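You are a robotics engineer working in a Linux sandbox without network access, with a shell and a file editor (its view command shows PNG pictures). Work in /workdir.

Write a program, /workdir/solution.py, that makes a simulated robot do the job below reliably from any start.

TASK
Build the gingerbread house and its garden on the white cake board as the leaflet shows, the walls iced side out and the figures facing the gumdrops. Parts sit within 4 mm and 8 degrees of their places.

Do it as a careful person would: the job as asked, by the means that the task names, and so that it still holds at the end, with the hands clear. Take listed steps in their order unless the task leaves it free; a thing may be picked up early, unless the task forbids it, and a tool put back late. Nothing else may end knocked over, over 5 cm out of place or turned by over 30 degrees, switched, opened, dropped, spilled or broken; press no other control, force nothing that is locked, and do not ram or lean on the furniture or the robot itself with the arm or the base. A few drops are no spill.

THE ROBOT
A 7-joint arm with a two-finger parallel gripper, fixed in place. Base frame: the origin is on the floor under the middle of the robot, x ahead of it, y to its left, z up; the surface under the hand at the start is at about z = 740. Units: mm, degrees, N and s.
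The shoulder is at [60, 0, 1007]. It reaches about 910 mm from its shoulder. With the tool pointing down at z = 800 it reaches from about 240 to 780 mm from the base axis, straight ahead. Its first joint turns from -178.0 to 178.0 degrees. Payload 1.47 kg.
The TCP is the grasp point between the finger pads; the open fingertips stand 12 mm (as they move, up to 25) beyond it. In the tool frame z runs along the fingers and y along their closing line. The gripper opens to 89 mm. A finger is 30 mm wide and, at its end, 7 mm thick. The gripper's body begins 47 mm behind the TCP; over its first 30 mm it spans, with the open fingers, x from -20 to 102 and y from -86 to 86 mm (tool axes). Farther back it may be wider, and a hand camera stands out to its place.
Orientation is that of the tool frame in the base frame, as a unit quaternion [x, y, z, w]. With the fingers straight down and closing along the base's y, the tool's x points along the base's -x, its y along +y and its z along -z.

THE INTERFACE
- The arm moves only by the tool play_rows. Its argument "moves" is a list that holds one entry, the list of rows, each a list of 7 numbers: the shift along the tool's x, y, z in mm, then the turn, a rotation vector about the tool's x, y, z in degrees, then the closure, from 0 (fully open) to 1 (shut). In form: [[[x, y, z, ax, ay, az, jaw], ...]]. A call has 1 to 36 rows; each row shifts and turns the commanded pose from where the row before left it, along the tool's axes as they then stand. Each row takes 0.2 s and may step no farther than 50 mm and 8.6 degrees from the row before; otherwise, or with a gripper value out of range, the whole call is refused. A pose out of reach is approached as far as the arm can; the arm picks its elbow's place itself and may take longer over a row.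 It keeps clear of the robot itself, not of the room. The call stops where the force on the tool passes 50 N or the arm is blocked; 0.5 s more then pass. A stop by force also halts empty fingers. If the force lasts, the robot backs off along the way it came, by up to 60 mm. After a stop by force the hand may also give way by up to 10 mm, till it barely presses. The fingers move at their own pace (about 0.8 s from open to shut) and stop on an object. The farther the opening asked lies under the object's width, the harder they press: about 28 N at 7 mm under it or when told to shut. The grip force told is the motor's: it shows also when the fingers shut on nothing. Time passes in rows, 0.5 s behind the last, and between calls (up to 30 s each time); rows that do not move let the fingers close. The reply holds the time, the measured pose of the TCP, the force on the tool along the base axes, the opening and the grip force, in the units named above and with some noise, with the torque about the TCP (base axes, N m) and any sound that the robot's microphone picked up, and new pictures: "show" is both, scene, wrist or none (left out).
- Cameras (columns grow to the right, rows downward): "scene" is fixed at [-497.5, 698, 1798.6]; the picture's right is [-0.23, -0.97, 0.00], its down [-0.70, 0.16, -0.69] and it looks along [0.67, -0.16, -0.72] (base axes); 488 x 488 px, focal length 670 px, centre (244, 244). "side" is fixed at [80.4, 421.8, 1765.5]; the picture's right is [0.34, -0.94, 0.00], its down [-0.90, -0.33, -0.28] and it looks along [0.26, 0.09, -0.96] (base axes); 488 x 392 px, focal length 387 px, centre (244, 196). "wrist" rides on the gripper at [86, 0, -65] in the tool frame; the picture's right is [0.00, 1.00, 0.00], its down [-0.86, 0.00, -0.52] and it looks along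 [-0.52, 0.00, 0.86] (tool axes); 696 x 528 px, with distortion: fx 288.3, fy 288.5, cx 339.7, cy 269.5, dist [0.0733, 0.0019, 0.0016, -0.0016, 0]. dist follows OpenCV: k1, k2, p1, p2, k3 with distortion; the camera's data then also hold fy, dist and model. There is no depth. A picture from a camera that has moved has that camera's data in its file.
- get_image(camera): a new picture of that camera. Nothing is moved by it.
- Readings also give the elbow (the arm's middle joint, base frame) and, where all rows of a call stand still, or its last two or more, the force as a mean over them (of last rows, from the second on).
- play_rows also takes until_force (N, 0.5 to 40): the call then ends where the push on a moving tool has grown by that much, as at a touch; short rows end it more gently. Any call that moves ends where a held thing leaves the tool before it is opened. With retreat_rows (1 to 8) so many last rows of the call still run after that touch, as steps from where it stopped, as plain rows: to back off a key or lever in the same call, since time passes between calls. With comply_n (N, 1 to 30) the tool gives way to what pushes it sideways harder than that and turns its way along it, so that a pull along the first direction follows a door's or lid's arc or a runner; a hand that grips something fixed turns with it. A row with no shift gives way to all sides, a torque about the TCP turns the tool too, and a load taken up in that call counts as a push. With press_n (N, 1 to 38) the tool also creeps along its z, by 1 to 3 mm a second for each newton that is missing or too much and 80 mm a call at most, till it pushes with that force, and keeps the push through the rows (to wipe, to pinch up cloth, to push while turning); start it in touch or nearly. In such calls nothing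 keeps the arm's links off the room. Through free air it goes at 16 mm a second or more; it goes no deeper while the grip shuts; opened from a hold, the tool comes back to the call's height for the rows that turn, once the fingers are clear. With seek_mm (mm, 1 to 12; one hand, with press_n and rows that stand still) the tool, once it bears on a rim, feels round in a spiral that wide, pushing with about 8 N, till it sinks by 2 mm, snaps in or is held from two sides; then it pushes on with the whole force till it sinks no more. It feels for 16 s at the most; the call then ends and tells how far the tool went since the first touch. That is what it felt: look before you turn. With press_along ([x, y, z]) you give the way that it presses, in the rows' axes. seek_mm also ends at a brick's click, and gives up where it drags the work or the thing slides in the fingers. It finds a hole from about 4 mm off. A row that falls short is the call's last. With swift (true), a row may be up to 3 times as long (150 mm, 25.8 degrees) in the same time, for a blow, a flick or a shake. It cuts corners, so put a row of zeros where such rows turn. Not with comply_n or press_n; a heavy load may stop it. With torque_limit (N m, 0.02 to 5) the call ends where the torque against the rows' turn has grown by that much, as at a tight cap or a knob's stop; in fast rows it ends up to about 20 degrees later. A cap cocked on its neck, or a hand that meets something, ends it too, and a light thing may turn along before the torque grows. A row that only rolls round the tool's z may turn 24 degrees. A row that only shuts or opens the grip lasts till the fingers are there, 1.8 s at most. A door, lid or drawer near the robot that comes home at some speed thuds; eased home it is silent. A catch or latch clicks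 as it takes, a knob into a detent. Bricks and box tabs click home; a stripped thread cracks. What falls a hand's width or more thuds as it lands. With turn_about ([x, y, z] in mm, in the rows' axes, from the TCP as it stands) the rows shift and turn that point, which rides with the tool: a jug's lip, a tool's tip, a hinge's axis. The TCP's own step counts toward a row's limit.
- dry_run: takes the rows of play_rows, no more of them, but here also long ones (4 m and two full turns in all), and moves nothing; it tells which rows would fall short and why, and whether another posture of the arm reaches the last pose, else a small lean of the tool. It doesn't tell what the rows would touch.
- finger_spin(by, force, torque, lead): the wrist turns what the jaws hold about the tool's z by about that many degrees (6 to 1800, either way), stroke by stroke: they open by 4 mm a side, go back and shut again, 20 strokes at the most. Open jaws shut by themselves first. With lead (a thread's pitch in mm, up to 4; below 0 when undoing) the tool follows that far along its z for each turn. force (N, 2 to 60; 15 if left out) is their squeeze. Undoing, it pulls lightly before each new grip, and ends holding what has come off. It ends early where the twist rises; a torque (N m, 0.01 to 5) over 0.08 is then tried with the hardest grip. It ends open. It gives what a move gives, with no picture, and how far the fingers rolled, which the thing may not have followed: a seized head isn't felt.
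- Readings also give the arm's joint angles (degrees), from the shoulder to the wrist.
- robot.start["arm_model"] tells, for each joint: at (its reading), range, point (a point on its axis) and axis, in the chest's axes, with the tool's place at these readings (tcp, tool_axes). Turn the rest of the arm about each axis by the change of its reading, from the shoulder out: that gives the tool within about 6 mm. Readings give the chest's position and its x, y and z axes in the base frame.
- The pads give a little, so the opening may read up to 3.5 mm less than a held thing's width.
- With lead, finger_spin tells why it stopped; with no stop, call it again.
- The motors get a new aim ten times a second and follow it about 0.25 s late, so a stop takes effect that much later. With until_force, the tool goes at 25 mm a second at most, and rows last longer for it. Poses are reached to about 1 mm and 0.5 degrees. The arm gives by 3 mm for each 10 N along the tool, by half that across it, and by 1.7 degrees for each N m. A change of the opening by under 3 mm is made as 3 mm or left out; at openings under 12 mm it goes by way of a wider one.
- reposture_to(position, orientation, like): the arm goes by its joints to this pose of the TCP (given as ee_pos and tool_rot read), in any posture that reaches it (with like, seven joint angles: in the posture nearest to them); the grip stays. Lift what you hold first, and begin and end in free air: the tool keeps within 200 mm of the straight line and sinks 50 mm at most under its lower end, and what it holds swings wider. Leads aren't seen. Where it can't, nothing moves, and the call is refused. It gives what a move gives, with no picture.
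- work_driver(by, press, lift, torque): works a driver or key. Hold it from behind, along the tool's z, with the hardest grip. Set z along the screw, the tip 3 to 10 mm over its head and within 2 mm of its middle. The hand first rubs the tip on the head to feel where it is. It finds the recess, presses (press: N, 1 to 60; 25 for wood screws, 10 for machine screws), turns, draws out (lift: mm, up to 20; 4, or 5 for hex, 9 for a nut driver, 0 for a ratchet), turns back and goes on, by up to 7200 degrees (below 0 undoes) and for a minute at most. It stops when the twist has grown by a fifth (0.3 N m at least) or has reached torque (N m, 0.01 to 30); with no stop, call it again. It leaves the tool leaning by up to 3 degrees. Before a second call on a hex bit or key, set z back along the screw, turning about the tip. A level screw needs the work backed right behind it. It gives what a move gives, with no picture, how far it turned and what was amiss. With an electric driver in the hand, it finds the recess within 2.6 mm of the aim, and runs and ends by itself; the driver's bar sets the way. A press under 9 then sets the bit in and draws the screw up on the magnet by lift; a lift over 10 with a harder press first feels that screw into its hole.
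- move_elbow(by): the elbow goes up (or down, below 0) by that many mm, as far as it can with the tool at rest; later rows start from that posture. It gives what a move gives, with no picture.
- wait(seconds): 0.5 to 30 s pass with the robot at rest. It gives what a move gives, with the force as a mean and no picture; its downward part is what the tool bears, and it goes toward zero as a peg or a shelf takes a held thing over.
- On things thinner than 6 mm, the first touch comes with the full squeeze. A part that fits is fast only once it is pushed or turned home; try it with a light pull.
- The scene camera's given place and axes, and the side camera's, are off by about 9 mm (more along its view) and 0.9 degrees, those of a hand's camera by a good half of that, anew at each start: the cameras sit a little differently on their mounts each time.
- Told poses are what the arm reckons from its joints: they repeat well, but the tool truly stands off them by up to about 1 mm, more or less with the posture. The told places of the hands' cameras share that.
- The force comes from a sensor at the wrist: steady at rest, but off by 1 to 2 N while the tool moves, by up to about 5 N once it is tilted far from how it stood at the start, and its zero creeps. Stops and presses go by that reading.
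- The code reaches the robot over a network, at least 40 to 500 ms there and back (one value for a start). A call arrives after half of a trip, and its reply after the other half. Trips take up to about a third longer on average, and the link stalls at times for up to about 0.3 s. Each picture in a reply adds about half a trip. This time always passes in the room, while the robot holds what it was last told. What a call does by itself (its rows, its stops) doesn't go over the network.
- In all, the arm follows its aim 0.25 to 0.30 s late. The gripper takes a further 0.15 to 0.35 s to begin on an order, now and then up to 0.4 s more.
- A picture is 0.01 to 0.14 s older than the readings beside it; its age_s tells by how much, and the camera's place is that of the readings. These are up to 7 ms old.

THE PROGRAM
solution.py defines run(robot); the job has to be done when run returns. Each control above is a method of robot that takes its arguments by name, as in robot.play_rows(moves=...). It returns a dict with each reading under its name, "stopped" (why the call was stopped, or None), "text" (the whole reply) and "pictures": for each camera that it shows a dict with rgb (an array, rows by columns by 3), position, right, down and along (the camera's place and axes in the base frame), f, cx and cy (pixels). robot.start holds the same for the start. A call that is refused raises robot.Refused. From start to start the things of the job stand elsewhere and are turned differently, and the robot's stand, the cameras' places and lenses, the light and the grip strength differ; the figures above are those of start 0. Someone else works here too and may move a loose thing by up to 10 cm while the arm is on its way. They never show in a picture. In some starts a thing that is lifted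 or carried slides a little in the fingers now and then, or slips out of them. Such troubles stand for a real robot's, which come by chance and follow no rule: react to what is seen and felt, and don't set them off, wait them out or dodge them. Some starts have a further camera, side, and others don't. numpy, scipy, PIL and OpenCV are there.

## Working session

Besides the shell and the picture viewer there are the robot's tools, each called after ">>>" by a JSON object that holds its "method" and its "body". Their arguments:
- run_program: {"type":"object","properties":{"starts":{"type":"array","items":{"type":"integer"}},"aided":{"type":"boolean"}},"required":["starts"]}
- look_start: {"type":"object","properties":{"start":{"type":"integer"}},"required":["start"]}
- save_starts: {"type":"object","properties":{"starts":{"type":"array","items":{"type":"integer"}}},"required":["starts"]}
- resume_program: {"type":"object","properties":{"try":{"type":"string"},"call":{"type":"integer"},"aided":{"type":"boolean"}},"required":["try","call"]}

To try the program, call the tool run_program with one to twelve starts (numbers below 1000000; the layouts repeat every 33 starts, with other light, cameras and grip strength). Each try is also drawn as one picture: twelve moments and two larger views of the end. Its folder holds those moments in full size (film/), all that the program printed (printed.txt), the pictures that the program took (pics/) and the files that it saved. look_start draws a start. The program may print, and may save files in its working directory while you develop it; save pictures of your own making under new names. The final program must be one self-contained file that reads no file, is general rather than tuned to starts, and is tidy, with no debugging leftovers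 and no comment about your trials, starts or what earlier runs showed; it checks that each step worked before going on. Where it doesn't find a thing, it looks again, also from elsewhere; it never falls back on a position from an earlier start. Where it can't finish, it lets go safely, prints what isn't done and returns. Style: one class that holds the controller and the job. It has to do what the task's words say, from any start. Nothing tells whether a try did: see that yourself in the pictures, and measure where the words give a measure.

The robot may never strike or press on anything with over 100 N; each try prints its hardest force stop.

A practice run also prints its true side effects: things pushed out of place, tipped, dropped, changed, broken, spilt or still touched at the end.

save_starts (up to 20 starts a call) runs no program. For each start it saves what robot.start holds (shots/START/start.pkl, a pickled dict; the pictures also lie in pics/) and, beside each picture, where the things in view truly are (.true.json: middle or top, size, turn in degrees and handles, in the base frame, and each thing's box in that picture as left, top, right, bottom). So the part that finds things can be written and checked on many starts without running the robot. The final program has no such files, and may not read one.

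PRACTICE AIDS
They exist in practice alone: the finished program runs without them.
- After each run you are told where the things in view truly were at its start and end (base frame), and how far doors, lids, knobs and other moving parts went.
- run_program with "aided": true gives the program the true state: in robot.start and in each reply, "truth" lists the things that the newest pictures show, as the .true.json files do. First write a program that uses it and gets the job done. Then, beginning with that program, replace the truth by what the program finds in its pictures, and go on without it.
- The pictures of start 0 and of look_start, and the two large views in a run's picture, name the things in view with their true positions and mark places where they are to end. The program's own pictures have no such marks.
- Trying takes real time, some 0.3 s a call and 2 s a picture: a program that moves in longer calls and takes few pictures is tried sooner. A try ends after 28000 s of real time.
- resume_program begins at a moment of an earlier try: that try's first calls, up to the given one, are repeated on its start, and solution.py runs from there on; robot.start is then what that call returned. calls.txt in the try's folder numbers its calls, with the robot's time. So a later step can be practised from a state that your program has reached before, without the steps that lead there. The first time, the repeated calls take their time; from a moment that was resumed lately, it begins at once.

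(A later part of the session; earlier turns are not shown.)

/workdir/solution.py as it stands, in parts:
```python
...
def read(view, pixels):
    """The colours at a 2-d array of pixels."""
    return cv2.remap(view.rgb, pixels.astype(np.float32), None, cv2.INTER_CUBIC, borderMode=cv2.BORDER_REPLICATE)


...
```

```bash
cd /workdir && ls runs | tail -20 && grep -E "LOST|ERROR|FIND|PULL|NUDGE|leant|heard|squared|tight way" runs/046_*/log.txt | cut -c1-200 | head -60
```

```text
039_start117
040_start117
041_start119
042_start119
043_start117
044_start119
045_start117
046_start121
046_start122
046_start123
046_start125
046_start126
046_start127
046_start128
046_start129
046_start130
046_start131
046_start132
046_start133
tmp
runs/046_start121/log.txt:[203 486s] tight way -1.27 2.03
runs/046_start121/log.txt:[223 526s] tight way -3.35 2.61
runs/046_start121/log.txt:[232 544s] tight way -1.83 17.77
runs/046_start121/log.txt:[332 772s] FIND red gumdrop
runs/046_start121/log.txt:[343 794s] tight way -0.25 12.73
runs/046_start121/log.txt:[344 797s] LOST stopped in row 10: the held thing left the tool; the commanded pose is now the measured one ['heard: thud', 'stopped in row 10: the held thing left the tool; 
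runs/046_start121/log.txt:[344 797s] ERROR it slipped out of the fingers ['  File "solution.py", line 676, in route', '  File "solution.py", line 637, in move', '  File "solution.py", line 618, in pla
runs/046_start121/log.txt:[344 797s] FIND red gumdrop
runs/046_start121/log.txt:[372 859s] tight way -1.63 10.25
runs/046_start121/log.txt:[404 937s] tight way -1.64 13.48
runs/046_start121/log.txt:[450 1038s] tight way -1.59 9.41
runs/046_start122/log.txt:[235 552s] tight way -2.39 2.74
runs/046_start122/log.txt:[247 575s] tight way -1.46 17.84
runs/046_start122/log.txt:[255 595s] tight way -2.24 2.76
runs/046_start122/log.txt:[365 845s] tight way -0.36 9.52
runs/046_start122/log.txt:[411 952s] tight way -2.31 11.25
runs/046_start122/log.txt:[442 1020s] tight way -1.09 9.61
runs/046_start123/log.txt:[202 468s] tight way -0.61 2.56
runs/046_start123/log.txt:[219 503s] tight way -3.02 2.58
runs/046_start123/log.txt:[390 839s] tight way -1.01 11.36
runs/046_start123/log.txt:[421 908s] tight way -0.94 10.47
runs/046_start125/log.txt:[225 498s] tight way -1.41 2.33
runs/046_start125/log.txt:[259 554s] tight way -0.98 1.35
runs/046_start125/log.txt:[412 848s] tight way -1.43 11.02
runs/046_start125/log.txt:[477 985s] tight way -1.08 8.97
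runs/046_start126/log.txt:[196 476s] tight way -2.01 2.47
runs/046_start126/log.txt:[233 533s] tight way -0.11 17.87
runs/046_start126/log.txt:[241 551s] tight way -2.53 2.07
runs/046_start126/log.txt:[368 827s] tight way -1.35 9.9
runs/046_start126/log.txt:[413 926s] tight way -1.66 11.25
runs/046_start127/log.txt:[228 490s] tight way -1.63 2.22
runs/046_start127/log.txt:[246 528s] tight way -1.91 2.22
runs/046_start127/log.txt:[387 804s] tight way -2.29 10.75
runs/046_start127/log.txt:[448 939s] tight way -1.45 10.74
runs/046_start128/log.txt:[208 552s] tight way -3.62 2.67
runs/046_start128/log.txt:[258 638s] tight way -0.92 2.11
runs/046_start128/log.txt:[406 985s] tight way -2.82 12.57
runs/046_start128/log.txt:[408 996s] tight way -3.18 12.62
runs/046_start128/log.txt:[410 1006s] tight way -3.03 12.57
runs/046_start128/log.txt:[426 1047s] tight way -1.85 13.62
runs/046_start128/log.txt:[472 1150s] tight way -2.41 11.23
runs/046_start129/log.txt:[197 453s] tight way -0.95 2.1
runs/046_start129/log.txt:[219 495s] tight way -3.49 2.39
runs/046_start129/log.txt:[233 519s] tight way -0.43 15.54
runs/046_start129/log.txt:[234 522s] tight way -1.57 17.34
runs/046_start129/log.txt:[344 765s] tight way -1.02 9.56
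runs/046_start129/log.txt:[374 835s] tight way -0.95 13.67
runs/046_start129/log.txt:[390 869s] tight way -1.25 10.68
runs/046_start130/log.txt:[191 447s] tight way -0.9 2.36
runs/046_start130/log.txt:[206 482s] tight way -1.65 1.9
runs/046_start130/log.txt:[227 516s] tight way -0.84 18.69
runs/046_start130/log.txt:[350 766s] tight way -2.09 11.37
runs/046_start130/log.txt:[365 801s] tight way -0.48 13.14
runs/046_start130/log.txt:[381 834s] tight way -0.71 9.69
runs/046_start131/log.txt:[196 488s] tight way -1.48 2.35
runs/046_start131/log.txt:[216 530s] tight way -2.82 2.95
runs/046_start131/log.txt:[226 550s] tight way -0.7 18.51
runs/046_start131/log.txt:[313 739s] tight way -0.19 13.28
runs/046_start131/log.txt:[328 774s] tight way -0.9 9.39
runs/046_start131/log.txt:[344 810s] tight way -0.76 13.4
```

```bash
cd /workdir && python build.py c_job final && wc -l solution.py && awk 'length>120' solution.py | wc -l && python -c "import ast;ast.parse(open('solution.py').read());print('ok')" && grep -nE "#D|open\(|pickle|truth|log\(|debug|start [0-9]|trial" solution.py | head -20; cp solution.py final_047.py; cat build.py
```

```text
1742 lines
1742 solution.py
0
ok
322:    logs = np.log(np.maximum(rgb, 0) + 6)
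329:        return np.log(np.maximum(rgb[..., 2 if paint == "white" else 0], 0) + 6)
987:                    odd = abs(np.log(area * (depth / view.lens[0, 0]) ** 2 * lean / size))
import sys,re
job=sys.argv[1]; final=len(sys.argv)>2
s=''.join(open(f'src/{n}.py').read() for n in ('a_core','b_ctl',job)+(() if final else ('z_debug',)))
if final: s=''.join(l for l in s.splitlines(True) if not l.rstrip().endswith('#D'))
open('solution.py','w').write(s); compile(s,'s','exec'); print(len(s.splitlines()),'lines')
```

```bash
cd /workdir && grep -E "LOST|ERROR|FIND|PULL|NUDGE|leant|heard|squared" runs/046_*/log.txt | cut -c1-220 | head -40; sed -n 1,60p solution.py
```

```text
runs/046_start121/log.txt:[332 772s] FIND red gumdrop
runs/046_start121/log.txt:[344 797s] LOST stopped in row 10: the held thing left the tool; the commanded pose is now the measured one ['heard: thud', 'stopped in row 10: the held thing left the tool; the commanded pose i
runs/046_start121/log.txt:[344 797s] ERROR it slipped out of the fingers ['  File "solution.py", line 676, in route', '  File "solution.py", line 637, in move', '  File "solution.py", line 618, in play']
runs/046_start121/log.txt:[344 797s] FIND red gumdrop
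runs/046_start131/log.txt:[345 812s] LOST stopped in row 7: the held thing left the tool; the commanded pose is now the measured one ['stopped in row 7: the held thing left the tool; the commanded pose is now the measure
runs/046_start131/log.txt:[345 812s] ERROR it slipped out of the fingers ['  File "solution.py", line 676, in route', '  File "solution.py", line 637, in move', '  File "solution.py", line 618, in play']
runs/046_start131/log.txt:[345 812s] FIND green gumdrop
runs/046_start131/log.txt:[429 1022s] LOST stopped in row 6: the held thing left the tool; the commanded pose is now the measured one ['stopped in row 6: the held thing left the tool; the commanded pose is now the measur
runs/046_start131/log.txt:[429 1022s] ERROR it slipped out of the fingers ['  File "solution.py", line 676, in route', '  File "solution.py", line 637, in move', '  File "solution.py", line 618, in play']
runs/046_start131/log.txt:[429 1022s] FIND orange gumdrop
runs/046_start133/log.txt:[132 336s] LOST stopped in row 4: the held thing left the tool; the commanded pose is now the measured one ['stopped in row 4: the held thing left the tool; the commanded pose is now the measure
runs/046_start133/log.txt:[132 336s] ERROR it slipped out of the fingers ['  File "solution.py", line 1470, in lift', '  File "solution.py", line 637, in move', '  File "solution.py", line 618, in play']
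runs/046_start133/log.txt:[132 336s] FIND left roof slab
runs/046_start133/log.txt:[294 714s] ERROR it does not go in ['  File "solution.py", line 1651, in deliver', '  File "solution.py", line 1593, in insert', '  File "solution.py", line 1574, in feel_in']
runs/046_start133/log.txt:[298 723s]   squared [-0.36  0.1  -1.3 ] [103.   1.   0.]
"""Builds the gingerbread house and its garden on the cake board, as the leaflet shows.

Every thing on the table has a small solid model. The models are fitted to the edges in the hand
camera's pictures, and they tell what is hidden from view and where the hand may go.
Poses are 4 x 4 matrices. Units: mm, degrees, N.
"""
import contextlib
import functools
import itertools
import math
from types import SimpleNamespace as Record

import cv2
import numpy as np
from numpy.linalg import inv, norm
from scipy.spatial import ConvexHull
from scipy.spatial.transform import Rotation

UP = np.array([0.0, 0.0, 1.0])
FLAT = (9, 9, 0, 0, 0, 5)      # the slack of a fit for a thing that lies flat


# ---------------------------------------------------------------- poses

def pose(x=0.0, y=0.0, z=0.0, rx=0.0, ry=0.0, rz=0.0):
    """The pose with this shift and this rotation vector."""
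    T = np.eye(4)
    T[:3, :3] = cv2.Rodrigues(np.radians([rx, ry, rz], dtype=float))[0]
    T[:3, 3] = x, y, z
    return T


def spin(T):
    """The rotation vector of a pose."""
    return np.degrees(Rotation.from_matrix(T[:3, :3]).as_rotvec())


def at(point, T):
    """The pose T, brought to this point without turning it."""
    T = T.copy()
    T[:3, 3] = point
    return T


def about(point, T):
    """The turn T, made about this point."""
    return pose(*point) @ T @ pose(*np.negative(point))


def carry(T, points):
    """These points, moved by the pose T."""
    return np.asarray(points) @ T[:3, :3].T + T[:3, 3]


def unit(v):
    return v / np.sqrt((v * v).sum(axis=-1, keepdims=True) + 1e-18)


def cross(a, b):
    """The cross product of two single vectors; much quicker than numpy's."""
```

>>> {"method": "run_program", "body": {"starts": [134,135,136,137,138,139,140,141,142,143,144,145]}}

```text
start 134: the program ran to its end; ended at 1110 s after 490 calls; force stops 0; side effects: none; picture: runs/047_start134/film.png
truly, at the start (base frame, mm): slotted cake board middle [484.0, 79.0, 748.0], turned -90.0 degrees; back gable middle [595.0, 412.0, 804.0], turned -90.0 degrees; door gable middle [525.0, 412.0, 804.0], turned -90.0 degrees; gingerbread wall middle [455.0, 434.0, 779.0], turned -90.0 degrees; gingerbread wall middle [455.0, 306.0, 779.0], turned -90.0 degrees; gingerbread tree middle [595.0, 278.0, 786.0], turned -90.0 degrees; gingerbread tree middle [525.0, 278.0, 786.0], turned -90.0 degrees; gingerbread man middle [390.0, 320.0, 779.0], turned -90.0 degrees; gingerbread snowman middle [390.0, 420.0, 780.0], turned -90.0 degrees; roof slab middle [618.0, -205.0, 767.0], turned -94.0 degrees; roof slab middle [529.0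, -199.0, 767.0], turned -94.0 degrees; long candy stick middle [456.0, -194.0, 768.0], turned -4.0 degrees; short candy stick middle [622.0, -341.0, 775.0], turned 86.0 degrees; short candy stick middle [574.0, -337.0, 775.0], turned 86.0 degrees; short candy stick middle [526.0, -334.0, 775.0], turned 86.0 degrees; short candy stick middle [478.0, -331.0, 775.0], turned 86.0 degrees
truly, at the end (base frame, mm): slotted cake board middle [484.0, 79.0, 748.0], turned -90.0 degrees; back gable middle [575.0, 79.0, 804.0], turned 90.0 degrees; door gable middle [474.0, 79.0, 804.0], turned -90.0 degrees; gingerbread wall middle [525.0, 28.0, 779.0], turned 0.0 degrees; gingerbread wall middle [525.0, 131.0, 779.0], turned -180.0 degrees; gingerbread tree middle [510.0, -23.0, 786.0], turned -90.0 degrees; gingerbread tree middle [509.0, 182.0, 786.0], turned -90.0 degrees; gingerbread man middle [434.0, 170.0, 779.0], turned -90.0 degrees; gingerbread snowman middle [435.0, -13.0, 780.0], turned -90.0 degrees; roof slab middle [525.0, 39.0, 844.0], turned 0.0 degrees; roof slab middle [525.0, 119.0, 844.0], turned 180.0 degrees; long candy stick middle [524.0, 79.0, 869.0], turned 90.0 degrees; short candy stick middle [433.0, 42.0, 776.0], turned 31.0 degrees; short candy stick middle [432.0, 115.0, 776.0], turned -180.0 degrees; short candy stick middle [573.0, -31.0, 776.0], turned 31.0 degrees; short candy stick middle [572.0, 190.0, 776.0], turned 60.0 degrees
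The house and its garden are built.

start 135: the program ran to its end; ended at 1288 s after 568 calls; force stops 0; side effects: none; picture: runs/047_start135/film.png
truly, at the start (base frame, mm): slotted cake board middle [364.0, 451.0, 748.0], turned -40.0 degrees; back gable middle [200.0, 783.0, 804.0], turned -45.0 degrees; door gable middle [151.0, 733.0, 804.0], turned -45.0 degrees; gingerbread wall middle [86.0, 699.0, 779.0], turned -45.0 degrees; gingerbread wall middle [176.0, 609.0, 779.0], turned -45.0 degrees; gingerbread tree middle [295.0, 688.0, 786.0], turned -45.0 degrees; gingerbread tree middle [245.0, 639.0, 786.0], turned -45.0 degrees; gingerbread man middle [120.0, 573.0, 779.0], turned -45.0 degrees; gingerbread snowman middle [50.0, 643.0, 780.0], turned -45.0 degrees; roof slab middle [630.0, 373.0, 767.0], turned -40.0 degrees; roof slab middle [572.0, 304.0, 767.0], turned -40.0 degrees; long candy stick middle [526.0, 248.0, 768.0], turned 50.0 degrees; short candy stick middle [742.0, 297.0, 775.0], turned 140.0 degrees; short candy stick middle [711.0, 260.0, 775.0], turned 140.0 degrees; short candy stick middle [680.0, 223.0, 775.0], turned 140.0 degrees; short candy stick middle [650.0, 186.0, 775.0], turned 140.0 degrees
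truly, at the end (base frame, mm): slotted cake board middle [364.0, 451.0, 748.0], turned -40.0 degrees; back gable middle [423.0, 519.0, 804.0], turned 139.0 degrees; door gable middle [357.0, 443.0, 804.0], turned -41.0 degrees; gingerbread wall middle [429.0, 447.0, 779.0], turned 49.0 degrees; gingerbread wall middle [351.0, 515.0, 779.0], turned -131.0 degrees; gingerbread tree middle [458.0, 403.0, 786.0], turned -41.0 degrees; gingerbread tree middle [302.0, 536.0, 786.0], turned -41.0 degrees; gingerbread man middle [261.0, 472.0, 779.0], turned -41.0 degrees; gingerbread snowman middle [401.0, 353.0, 780.0], turned -41.0 degrees; roof slab middle [360.0, 508.0, 844.0], turned -131.0 degrees; roof slab middle [420.0, 455.0, 844.0], turned 49.0 degrees; long candy stick middle [390.0, 481.0, 869.0], turned -41.0 degrees; short candy stick middle [358.0, 388.0, 776.0], turned 170.0 degrees; short candy stick middle [303.0, 434.0, 776.0], turned 154.0 degrees; short candy stick middle [505.0, 446.0, 776.0], turned 110.0 degrees; short candy stick middle [338.0, 588.0, 776.0], turned -160.0 degrees
The house and its garden are built.

start 136: the program ran to its end; ended at 1070 s after 474 calls; force stops 0; side effects: none; picture: runs/047_start136/film.png
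truly, at the start (base frame, mm): slotted cake board middle [410.0, 453.0, 748.0], turned -45.0 degrees; back gable middle [235.0, 747.0, 804.0], turned -45.0 degrees; door gable middle [186.0, 698.0, 804.0], turned -45.0 degrees; gingerbread wall middle [121.0, 664.0, 779.0], turned -45.0 degrees; gingerbread wall middle [211.0, 573.0, 779.0], turned -45.0 degrees; gingerbread tree middle [330.0, 653.0, 786.0], turned -45.0 degrees; gingerbread tree middle [281.0, 603.0, 786.0], turned -45.0 degrees; gingerbread man middle [156.0, 537.0, 779.0], turned -45.0 degrees; gingerbread snowman middle [85.0, 608.0, 780.0], turned -45.0 degrees; roof slab middle [624.0, 331.0, 767.0], turned -38.0 degrees; roof slab middle [569.0, 259.0, 767.0], turned -38.0 degrees; long candy stick middle [524.0, 201.0, 768.0], turned 52.0 degrees; short candy stick middle [739.0, 259.0, 775.0], turned 142.0 degrees; short candy stick middle [709.0, 221.0, 775.0], turned 142.0 degrees; short candy stick middle [680.0, 183.0, 775.0], turned 142.0 degrees; short candy stick middle [651.0, 144.0, 775.0], turned 142.0 degrees
truly, at the end (base frame, mm): slotted cake board middle [410.0, 453.0, 748.0], turned -45.0 degrees; back gable middle [474.0, 516.0, 804.0], turned 135.0 degrees; door gable middle [403.0, 445.0, 804.0], turned -45.0 degrees; gingerbread wall middle [475.0, 444.0, 779.0], turned 45.0 degrees; gingerbread wall middle [402.0, 517.0, 779.0], turned -135.0 degrees; gingerbread tree middle [500.0, 397.0, 786.0], turned -45.0 degrees; gingerbread tree middle [355.0, 543.0, 786.0], turned -45.0 degrees; gingerbread man middle [310.0, 482.0, 779.0], turned -45.0 degrees; gingerbread snowman middle [440.0, 353.0, 780.0], turned -45.0 degrees; roof slab middle [467.0, 453.0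, 844.0], turned 45.0 degrees; roof slab middle [411.0, 510.0, 844.0], turned -135.0 degrees; long candy stick middle [438.0, 481.0, 869.0], turned -45.0 degrees; short candy stick middle [399.0, 390.0, 776.0], turned 149.0 degrees; short candy stick middle [348.0, 441.0, 776.0], turned 135.0 degrees; short candy stick middle [551.0, 437.0, 776.0], turned -177.0 degrees; short candy stick middle [395.0, 593.0, 776.0], turned 90.0 degrees
The house and its garden are built.

start 137: the program ran to its end; ended at 1100 s after 441 calls; force stops 0; side effects: none; picture: runs/047_start137/film.png
truly, at the start (base frame, mm): slotted cake board middle [375.0, 346.0, 748.0], turned -45.0 degrees; back gable middle [200.0, 641.0, 804.0], turned -45.0 degrees; door gable middle [151.0, 592.0, 804.0], turned -45.0 degrees; gingerbread wall middle [86.0, 558.0, 779.0], turned -45.0 degrees; gingerbread wall middle [176.0, 467.0, 779.0], turned -45.0 degrees; gingerbread tree middle [295.0, 547.0, 786.0], turned -45.0 degrees; gingerbread tree middle [245.0, 497.0, 786.0], turned -45.0 degrees; gingerbread man middle [120.0, 431.0, 779.0], turned -45.0 degrees; gingerbread snowman middle [50.0, 502.0, 780.0], turned -45.0 degrees; roof slab middle [617.0, 249.0, 767.0], turned -47.0 degrees; roof slab middle [551.0, 188.0, 767.0], turned -47.0 degrees; long candy stick middle [497.0, 138.0, 768.0], turned 43.0 degrees; short candy stick middle [718.0, 158.0, 775.0], turned 133.0 degrees; short candy stick middle [683.0, 126.0, 775.0], turned 133.0 degrees; short candy stick middle [648.0, 93.0, 775.0], turned 133.0 degrees; short candy stick middle [613.0, 61.0, 775.0], turned 133.0 degrees
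truly, at the end (base frame, mm): slotted cake board middle [375.0, 346.0, 748.0], turned -45.0 degrees; back gable middle [438.0, 410.0, 804.0], turned 135.0 degrees; door gable middle [367.0, 339.0, 804.0], turned -45.0 degrees; gingerbread wall middle [439.0, 339.0, 779.0], turned 45.0 degrees; gingerbread wall middle [366.0, 411.0, 779.0], turned -135.0 degrees; gingerbread tree middle [465.0, 292.0, 786.0], turned -45.0 degrees; gingerbread tree middle [320.0, 436.0, 786.0], turned -45.0 degrees; gingerbread man middle [275.0, 376.0, 779.0], turned -45.0 degrees; gingerbread snowman middle [404.0, 246.0, 780.0], turned -45.0 degrees; roof slab middle [431.0, 347.0, 844.0], turned 45.0 degrees; roof slab middle [375.0, 403.0, 844.0], turned -135.0 degrees; long candy stick middle [404.0, 376.0, 869.0], turned -45.0 degrees; short candy stick middle [363.0, 283.0, 776.0], turned 90.0 degrees; short candy stick middle [312.0, 335.0, 776.0], turned 150.0 degrees; short candy stick middle [515.0, 331.0, 776.0], turned 165.0 degrees; short candy stick middle [359.0, 486.0, 776.0], turned 90.0 degrees
The house and its garden are built.

start 138: the program ran to its end; ended at 1048 s after 462 calls; force stops 0; side effects: none; picture: runs/047_start138/film.png
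truly, at the start (base frame, mm): slotted cake board middle [460.0, 30.0, 748.0], turned -90.0 degrees; back gable middle [545.0, 362.0, 804.0], turned -90.0 degrees; door gable middle [475.0, 362.0, 804.0], turned -90.0 degrees; gingerbread wall middle [405.0, 384.0, 779.0], turned -90.0 degrees; gingerbread wall middle [405.0, 256.0, 779.0], turned -90.0 degrees; gingerbread tree middle [545.0, 228.0, 786.0], turned -90.0 degrees; gingerbread tree middle [475.0, 228.0, 786.0], turned -90.0 degrees; gingerbread man middle [340.0, 270.0, 779.0], turned -90.0 degrees; gingerbread snowman middle [340.0, 370.0, 780.0], turned -90.0 degrees; roof slab middle [532.0, -220.0, 767.0], turned -90.0 degrees; roof slab middle [442.0, -220.0, 767.0], turned -90.0 degrees; long candy stick middle [369.0, -220.0, 768.0], turned 0.0 degrees; short candy stick middle [545.0, -355.0, 775.0], turned 90.0 degrees; short candy stick middle [497.0, -355.0, 775.0], turned 90.0 degrees; short candy stick middle [449.0, -355.0, 775.0], turned 90.0 degrees; short candy stick middle [401.0, -355.0, 775.0], turned 90.0 degrees
truly, at the end (base frame, mm): slotted cake board middle [460.0, 30.0, 748.0], turned -90.0 degrees; back gable middle [551.0, 30.0, 804.0], turned 90.0 degrees; door gable middle [450.0, 30.0, 804.0], turned -90.0 degrees; gingerbread wall middle [501.0, -21.0, 779.0], turned 0.0 degrees; gingerbread wall middle [500.0, 81.0, 779.0], turned 180.0 degrees; gingerbread tree middle [485.0, -72.0, 786.0], turned -90.0 degrees; gingerbread tree middle [485.0, 132.0, 786.0], turned -90.0 degrees; gingerbread man middle [410.0, 121.0, 779.0], turned -90.0 degrees; gingerbread snowman middle [410.0, -61.0, 780.0], turned -90.0 degrees; roof slab middle [501.0, -10.0, 844.0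], turned 0.0 degrees; roof slab middle [503.0, 70.0, 844.0], turned -180.0 degrees; long candy stick middle [502.0, 30.0, 869.0], turned 90.0 degrees; short candy stick middle [407.0, -6.0, 776.0], turned 30.0 degrees; short candy stick middle [408.0, 67.0, 776.0], turned 90.0 degrees; short candy stick middle [548.0, -80.0, 776.0], turned 135.0 degrees; short candy stick middle [548.0, 140.0, 776.0], turned 77.0 degrees
The house and its garden are built.

start 139: the program ran to its end; ended at 1207 s after 498 calls; force stops 0; side effects: none; picture: runs/047_start139/film.png
truly, at the start (base frame, mm): slotted cake board middle [348.0, 445.0, 748.0], turned -48.0 degrees; back gable middle [200.0, 783.0, 804.0], turned -45.0 degrees; door gable middle [151.0, 733.0, 804.0], turned -45.0 degrees; gingerbread wall middle [86.0, 699.0, 779.0], turned -45.0 degrees; gingerbread wall middle [176.0, 609.0, 779.0], turned -45.0 degrees; gingerbread tree middle [295.0, 688.0, 786.0], turned -45.0 degrees; gingerbread tree middle [245.0, 639.0, 786.0], turned -45.0 degrees; gingerbread man middle [120.0, 573.0, 779.0], turned -45.0 degrees; gingerbread snowman middle [50.0, 643.0, 780.0], turned -45.0 degrees; roof slab middle [638.0, 351.0, 767.0], turned -51.0 degrees; roof slab middle [569.0, 294.0, 767.0], turned -51.0 degrees; long candy stick middle [512.0, 248.0, 768.0], turned 39.0 degrees; short candy stick middle [734.0, 255.0, 775.0], turned 129.0 degrees; short candy stick middle [697.0, 225.0, 775.0], turned 129.0 degrees; short candy stick middle [660.0, 194.0, 775.0], turned 129.0 degrees; short candy stick middle [622.0, 164.0, 775.0], turned 129.0 degrees
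truly, at the end (base frame, mm): slotted cake board middle [348.0, 445.0, 748.0], turned -48.0 degrees; back gable middle [414.0, 505.0, 804.0], turned 132.0 degrees; door gable middle [340.0, 438.0, 804.0], turned -48.0 degrees; gingerbread wall middle [412.0, 433.0, 779.0], turned 42.0 degrees; gingerbread wall middle [343.0, 509.0, 779.0], turned -138.0 degrees; gingerbread tree middle [435.0, 386.0, 786.0], turned -48.0 degrees; gingerbread tree middle [298.0, 537.0, 786.0], turned -48.0 degrees; gingerbread man middle [250.0, 479.0, 779.0], turned -48.0 degrees; gingerbread snowman middle [372.0, 343.0, 780.0], turned -48.0 degrees; roof slab middle [350.0, 501.0, 844.0], turned -138.0 degrees; roof slab middle [404.0, 442.0, 844.0], turned 42.0 degrees; long candy stick middle [378.0, 473.0, 869.0], turned -48.0 degrees; short candy stick middle [334.0, 384.0, 776.0], turned 132.0 degrees; short candy stick middle [285.0, 436.0, 776.0], turned -138.0 degrees; short candy stick middle [488.0, 422.0, 776.0], turned 87.0 degrees; short candy stick middle [340.0, 585.0, 776.0], turned 72.0 degrees
The house and its garden are built.

start 140: the program ran to its end; ended at 978 s after 433 calls; force stops 0; side effects: none; picture: runs/047_start140/film.png
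truly, at the start (base frame, mm): slotted cake board middle [339.0, 453.0, 748.0], turned -45.0 degrees; back gable middle [165.0, 747.0, 804.0], turned -45.0 degrees; door gable middle [115.0, 698.0, 804.0], turned -45.0 degrees; gingerbread wall middle [50.0, 664.0, 779.0], turned -45.0 degrees; gingerbread wall middle [141.0, 573.0, 779.0], turned -45.0 degrees; gingerbread tree middle [260.0, 653.0, 786.0], turned -45.0 degrees; gingerbread tree middle [210.0, 603.0, 786.0], turned -45.0 degrees; gingerbread man middle [85.0, 537.0, 779.0], turned -45.0 degrees; gingerbread snowman middle [14.0, 608.0, 780.0], turned -45.0 degrees; roof slab middle [578.0, 328.0, 767.0], turned -44.0 degrees; roof slab middle [515.0, 264.0, 767.0], turned -44.0 degrees; long candy stick middle [464.0, 211.0, 768.0], turned 46.0 degrees; short candy stick middle [684.0, 243.0, 775.0], turned 136.0 degrees; short candy stick middle [650.0, 209.0, 775.0], turned 136.0 degrees; short candy stick middle [617.0, 175.0, 775.0], turned 136.0 degrees; short candy stick middle [583.0, 140.0, 775.0], turned 136.0 degrees
truly, at the end (base frame, mm): slotted cake board middle [339.0, 453.0, 748.0], turned -45.0 degrees; back gable middle [403.0, 516.0, 804.0], turned 135.0 degrees; door gable middle [333.0, 445.0, 804.0], turned -45.0 degrees; gingerbread wall middle [404.0, 445.0, 779.0], turned 45.0 degrees; gingerbread wall middle [331.0, 517.0, 779.0], turned -135.0 degrees; gingerbread tree middle [430.0, 398.0, 786.0], turned -45.0 degrees; gingerbread tree middle [285.0, 543.0, 786.0], turned -45.0 degrees; gingerbread man middle [239.0, 482.0, 779.0], turned -45.0 degrees; gingerbread snowman middle [369.0, 353.0, 780.0], turned -45.0 degrees; roof slab middle [339.0, 509.0, 844.0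], turned -134.0 degrees; roof slab middle [396.0, 453.0, 844.0], turned 46.0 degrees; long candy stick middle [368.0, 481.0, 869.0], turned -44.0 degrees; short candy stick middle [328.0, 391.0, 776.0], turned 90.0 degrees; short candy stick middle [277.0, 441.0, 776.0], turned 150.0 degrees; short candy stick middle [479.0, 438.0, 776.0], turned 167.0 degrees; short candy stick middle [324.0, 593.0, 776.0], turned 104.0 degrees
The house and its garden are built.

start 141: the program ran to its end; ended at 1090 s after 413 calls; force stops 0; side effects: none; picture: runs/047_start141/film.png
truly, at the start (base frame, mm): slotted cake board middle [375.0, 417.0, 748.0], turned -45.0 degrees; back gable middle [200.0, 712.0, 804.0], turned -45.0 degrees; door gable middle [151.0, 663.0, 804.0], turned -45.0 degrees; gingerbread wall middle [86.0, 629.0, 779.0], turned -45.0 degrees; gingerbread wall middle [176.0, 538.0, 779.0], turned -45.0 degrees; gingerbread tree middle [295.0, 617.0, 786.0], turned -45.0 degrees; gingerbread tree middle [245.0, 568.0, 786.0], turned -45.0 degrees; gingerbread man middle [120.0, 502.0, 779.0], turned -45.0 degrees; gingerbread snowman middle [50.0, 573.0, 780.0], turned -45.0 degrees; roof slab middle [598.0, 368.0, 765.0], turned 134.0 degrees; roof slab middle [539.0, 228.0, 767.0], turned -45.0 degrees; long candy stick middle [487.0, 176.0, 768.0], turned 45.0 degrees; short candy stick middle [707.0, 205.0, 775.0], turned 135.0 degrees; short candy stick middle [673.0, 171.0, 775.0], turned 135.0 degrees; short candy stick middle [639.0, 137.0, 775.0], turned 135.0 degrees; short candy stick middle [605.0, 103.0, 775.0], turned 135.0 degrees
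truly, at the end (base frame, mm): slotted cake board middle [375.0, 417.0, 748.0], turned -45.0 degrees; back gable middle [439.0, 481.0, 804.0], turned 135.0 degrees; door gable middle [368.0, 410.0, 804.0], turned -45.0 degrees; gingerbread wall middle [440.0, 410.0, 779.0], turned 45.0 degrees; gingerbread wall middle [366.0, 482.0, 779.0], turned -135.0 degrees; gingerbread tree middle [465.0, 362.0, 786.0], turned -45.0 degrees; gingerbread tree middle [320.0, 508.0, 786.0], turned -45.0 degrees; gingerbread man middle [275.0, 446.0, 779.0], turned -45.0 degrees; gingerbread snowman middle [404.0, 317.0, 780.0], turned -45.0 degrees; roof slab middle [375.0, 474.0, 844.0], turned -135.0 degrees; roof slab middle [432.0, 418.0, 844.0], turned 45.0 degrees; long candy stick middle [404.0, 446.0, 869.0], turned 135.0 degrees; short candy stick middle [363.0, 355.0, 776.0], turned 90.0 degrees; short candy stick middle [313.0, 406.0, 776.0], turned 150.0 degrees; short candy stick middle [514.0, 402.0, 776.0], turned 165.0 degrees; short candy stick middle [359.0, 557.0, 776.0], turned 105.0 degrees
The house and its garden are built.

start 142: the program ran to its end; ended at 1020 s after 479 calls; force stops 0; side effects: none; picture: runs/047_start142/film.png
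truly, at the start (base frame, mm): slotted cake board middle [410.0, 453.0, 748.0], turned -45.0 degrees; back gable middle [235.0, 747.0, 804.0], turned -45.0 degrees; door gable middle [186.0, 698.0, 804.0], turned -45.0 degrees; gingerbread wall middle [121.0, 664.0, 779.0], turned -45.0 degrees; gingerbread wall middle [211.0, 573.0, 779.0], turned -45.0 degrees; gingerbread tree middle [330.0, 653.0, 786.0], turned -45.0 degrees; gingerbread tree middle [281.0, 603.0, 786.0], turned -45.0 degrees; gingerbread man middle [156.0, 537.0, 779.0], turned -45.0 degrees; gingerbread snowman middle [85.0, 608.0, 780.0], turned -45.0 degrees; roof slab middle [633.0, 367.0, 767.0], turned -47.0 degrees; roof slab middle [588.0, 273.0, 767.0], turned -43.0 degrees; long candy stick middle [538.0, 220.0, 768.0], turned 47.0 degrees; short candy stick middle [757.0, 255.0, 775.0], turned 137.0 degrees; short candy stick middle [724.0, 220.0, 775.0], turned 137.0 degrees; short candy stick middle [691.0, 185.0, 775.0], turned 137.0 degrees; short candy stick middle [658.0, 150.0, 775.0], turned 137.0 degrees
truly, at the end (base frame, mm): slotted cake board middle [410.0, 453.0, 748.0], turned -45.0 degrees; back gable middle [474.0, 516.0, 804.0], turned 135.0 degrees; door gable middle [403.0, 445.0, 804.0], turned -45.0 degrees; gingerbread wall middle [474.0, 444.0, 779.0], turned 45.0 degrees; gingerbread wall middle [402.0, 517.0, 779.0], turned -135.0 degrees; gingerbread tree middle [500.0, 398.0, 786.0], turned -45.0 degrees; gingerbread tree middle [355.0, 543.0, 786.0], turned -45.0 degrees; gingerbread man middle [310.0, 482.0, 779.0], turned -45.0 degrees; gingerbread snowman middle [439.0, 352.0, 780.0], turned -45.0 degrees; roof slab middle [409.0, 508.0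, 844.0], turned -135.0 degrees; roof slab middle [467.0, 453.0, 844.0], turned 45.0 degrees; long candy stick middle [438.0, 480.0, 869.0], turned -45.0 degrees; short candy stick middle [399.0, 390.0, 776.0], turned 149.0 degrees; short candy stick middle [348.0, 441.0, 776.0], turned 120.0 degrees; short candy stick middle [550.0, 437.0, 776.0], turned -180.0 degrees; red gumdrop middle [276.0, 459.0, 762.0], turned 126.0 degrees
The house and its garden are built.

start 143: the program ran to its end; ended at 928 s after 416 calls; force stops 0; side effects: none; picture: runs/047_start143/film.png
truly, at the start (base frame, mm): slotted cake board middle [375.0, 417.0, 748.0], turned -45.0 degrees; back gable middle [200.0, 712.0, 804.0], turned -45.0 degrees; door gable middle [151.0, 663.0, 804.0], turned -45.0 degrees; gingerbread wall middle [86.0, 629.0, 779.0], turned -45.0 degrees; gingerbread wall middle [176.0, 538.0, 779.0], turned -45.0 degrees; gingerbread tree middle [295.0, 617.0, 786.0], turned -45.0 degrees; gingerbread tree middle [245.0, 568.0, 786.0], turned -45.0 degrees; gingerbread man middle [120.0, 502.0, 779.0], turned -45.0 degrees; gingerbread snowman middle [49.0, 573.0, 780.0], turned -45.0 degrees; roof slab middle [564.0, 374.0, 767.0], turned -38.0 degrees; roof slab middle [539.0, 228.0, 767.0], turned -45.0 degrees; long candy stick middle [487.0, 176.0, 768.0], turned 45.0 degrees; short candy stick middle [707.0, 205.0, 775.0], turned 135.0 degrees; short candy stick middle [673.0, 171.0, 775.0], turned 135.0 degrees; short candy stick middle [639.0, 137.0, 775.0], turned 135.0 degrees; short candy stick middle [605.0, 103.0, 775.0], turned 135.0 degrees
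truly, at the end (base frame, mm): slotted cake board middle [375.0, 417.0, 748.0], turned -45.0 degrees; back gable middle [438.0, 481.0, 804.0], turned 135.0 degrees; door gable middle [368.0, 410.0, 804.0], turned -45.0 degrees; gingerbread wall middle [440.0, 409.0, 779.0], turned 45.0 degrees; gingerbread wall middle [367.0, 482.0, 779.0], turned -135.0 degrees; gingerbread tree middle [465.0, 362.0, 786.0], turned -45.0 degrees; gingerbread tree middle [320.0, 508.0, 786.0], turned -45.0 degrees; gingerbread man middle [275.0, 447.0, 779.0], turned -45.0 degrees; gingerbread snowman middle [404.0, 317.0, 780.0], turned -45.0 degrees; roof slab middle [375.0, 474.0, 844.0], turned -135.0 degrees; roof slab middle [432.0, 417.0, 844.0], turned 45.0 degrees; long candy stick middle [403.0, 446.0, 869.0], turned -45.0 degrees; short candy stick middle [364.0, 355.0, 776.0], turned 90.0 degrees; short candy stick middle [312.0, 406.0, 776.0], turned 135.0 degrees; short candy stick middle [515.0, 401.0, 776.0], turned -180.0 degrees; short candy stick middle [360.0, 557.0, 776.0], turned 88.0 degrees
The house and its garden are built.

start 144: the program ran to its end; ended at 1117 s after 464 calls; force stops 0; side effects: none; picture: runs/047_start144/film.png
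truly, at the start (base frame, mm): slotted cake board middle [445.0, 417.0, 748.0], turned -45.0 degrees; back gable middle [271.0, 712.0, 804.0], turned -45.0 degrees; door gable middle [221.0, 663.0, 804.0], turned -45.0 degrees; gingerbread wall middle [156.0, 629.0, 779.0], turned -45.0 degrees; gingerbread wall middle [247.0, 538.0, 779.0], turned -45.0 degrees; gingerbread tree middle [366.0, 617.0, 786.0], turned -45.0 degrees; gingerbread tree middle [316.0, 568.0, 786.0], turned -45.0 degrees; gingerbread man middle [191.0, 502.0, 779.0], turned -45.0 degrees; gingerbread snowman middle [120.0, 573.0, 780.0], turned -45.0 degrees; roof slab middle [685.0, 317.0, 767.0], turned -39.0 degrees; roof slab middle [628.0, 247.0, 767.0], turned -39.0 degrees; long candy stick middle [582.0, 191.0, 768.0], turned 51.0 degrees; short candy stick middle [798.0, 242.0, 775.0], turned 141.0 degrees; short candy stick middle [767.0, 205.0, 775.0], turned 141.0 degrees; short candy stick middle [737.0, 168.0, 775.0], turned 141.0 degrees; short candy stick middle [707.0, 130.0, 775.0], turned 141.0 degrees
truly, at the end (base frame, mm): slotted cake board middle [445.0, 417.0, 748.0], turned -45.0 degrees; back gable middle [510.0, 481.0, 804.0], turned 135.0 degrees; door gable middle [438.0, 410.0, 804.0], turned -45.0 degrees; gingerbread wall middle [510.0, 409.0, 779.0], turned 45.0 degrees; gingerbread wall middle [437.0, 482.0, 779.0], turned -135.0 degrees; gingerbread tree middle [535.0, 362.0, 786.0], turned -45.0 degrees; gingerbread tree middle [390.0, 507.0, 786.0], turned -45.0 degrees; gingerbread man middle [345.0, 446.0, 779.0], turned -45.0 degrees; gingerbread snowman middle [475.0, 317.0, 780.0], turned -45.0 degrees; roof slab middle [445.0, 473.0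, 844.0], turned -135.0 degrees; roof slab middle [502.0, 417.0, 844.0], turned 45.0 degrees; long candy stick middle [474.0, 445.0, 869.0], turned 135.0 degrees; short candy stick middle [434.0, 355.0, 776.0], turned -164.0 degrees; short candy stick middle [384.0, 406.0, 776.0], turned 165.0 degrees; short candy stick middle [586.0, 402.0, 776.0], turned 166.0 degrees; short candy stick middle [431.0, 557.0, 776.0], turned 105.0 degrees
The house and its garden are built.

start 145: the program ran to its end; ended at 1016 s after 435 calls; force stops 0; side effects: none; picture: runs/047_start145/film.png
truly, at the start (base frame, mm): slotted cake board middle [375.0, 342.0, 748.0], turned -44.0 degrees; back gable middle [200.0, 641.0, 804.0], turned -45.0 degrees; door gable middle [151.0, 592.0, 804.0], turned -45.0 degrees; gingerbread wall middle [86.0, 558.0, 779.0], turned -45.0 degrees; gingerbread wall middle [176.0, 467.0, 779.0], turned -45.0 degrees; gingerbread tree middle [295.0, 547.0, 786.0], turned -45.0 degrees; gingerbread tree middle [245.0, 497.0, 786.0], turned -45.0 degrees; gingerbread man middle [120.0, 431.0, 779.0], turned -45.0 degrees; gingerbread snowman middle [49.0, 502.0, 780.0], turned -45.0 degrees; roof slab middle [564.0, 291.0, 767.0], turned -46.0 degrees; roof slab middle [542.0, 155.0, 767.0], turned -44.0 degrees; long candy stick middle [491.0, 102.0, 768.0], turned 46.0 degrees; short candy stick middle [711.0, 134.0, 775.0], turned 136.0 degrees; short candy stick middle [677.0, 100.0, 775.0], turned 136.0 degrees; short candy stick middle [644.0, 66.0, 775.0], turned 136.0 degrees; short candy stick middle [610.0, 31.0, 775.0], turned 136.0 degrees
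truly, at the end (base frame, mm): slotted cake board middle [375.0, 342.0, 748.0], turned -44.0 degrees; back gable middle [438.0, 406.0, 804.0], turned 136.0 degrees; door gable middle [368.0, 334.0, 804.0], turned -44.0 degrees; gingerbread wall middle [440.0, 334.0, 779.0], turned 46.0 degrees; gingerbread wall middle [366.0, 406.0, 779.0], turned -134.0 degrees; gingerbread tree middle [466.0, 288.0, 786.0], turned -44.0 degrees; gingerbread tree middle [319.0, 431.0, 786.0], turned -44.0 degrees; gingerbread man middle [275.0, 369.0, 779.0], turned -44.0 degrees; gingerbread snowman middle [406.0, 242.0, 780.0], turned -44.0 degrees; roof slab middle [374.0, 398.0, 844.0], turned -134.0 degrees; roof slab middle [432.0, 342.0, 844.0], turned 46.0 degrees; long candy stick middle [403.0, 370.0, 869.0], turned -44.0 degrees; short candy stick middle [365.0, 279.0, 776.0], turned 91.0 degrees; short candy stick middle [313.0, 329.0, 776.0], turned 121.0 degrees; short candy stick middle [516.0, 329.0, 776.0], turned -178.0 degrees; short candy stick middle [358.0, 481.0, 776.0], turned 106.0 degrees
The house and its garden are built.
```

```bash
cd /workdir && cmp solution.py final_047.py && ls runs/047_start142 runs/047_start142/film | head -40 && ls runs/047_start142/pics | tail -12 && cat runs/047_start*/printed.txt | sort | uniq -c; python -c "
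from PIL import Image
import glob
for f in sorted(glob.glob('runs/047_start142/film/*'))[-3:]+['runs/047_start142/film.png']:
    try: print(f, Image.open(f).size)
    except Exception as e: print(f,e)
"; head -c 600 runs/047_start142/calls.txt
```

```text
runs/047_start142:
calls.txt
film
film.png
pics
printed.txt
solution.py

runs/047_start142/film:
00_0s.png
01_41s.png
02_84s.png
03_127s.png
04_184s.png
05_260s.png
06_324s.png
07_452s.png
08_625s.png
09_774s.png
10_904s.png
11_1020s.png
527_wrist.json
527_wrist.png
528_wrist.json
528_wrist.png
529_wrist.json
529_wrist.png
531_wrist.json
531_wrist.png
532_wrist.json
532_wrist.png
533_wrist.json
533_wrist.png
     12 The house and its garden are built.
runs/047_start142/film/09_774s.png (640, 400)
runs/047_start142/film/10_904s.png (640, 400)
runs/047_start142/film/11_1020s.png (640, 400)
runs/047_start142/film.png (1280, 1000)
1 3.4 s play_rows
2 7.5 s play_rows
3 10.1 s play_rows
4 12.7 s play_rows
5 17.0 s play_rows
6 21.4 s play_rows
7 23.9 s play_rows
8 26.8 s play_rows
9 29.9 s play_rows
10 32.8 s play_rows
11 35.1 s play_rows
12 41.0 s play_rows
13 43.1 s play_rows
14 45.3 s play_rows
15 47.4 s play_rows
16 57.0 s play_rows
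17 64.9 s play_rows
18 65.7 s play_rows
19 67.2 s play_rows
20 68.6 s play_rows
21 69.6 s play_rows
22 72.8 s play_rows
23 73.8 s play_rows
24 75.0 s play_rows
25 76.2 s play_rows
26 77.4 s play_rows
27 78.8 s play_rows
28 80.2 s play_rows
29 81.5 s play_rows
30 82.7 s play_rows
31 83.9 s p
```

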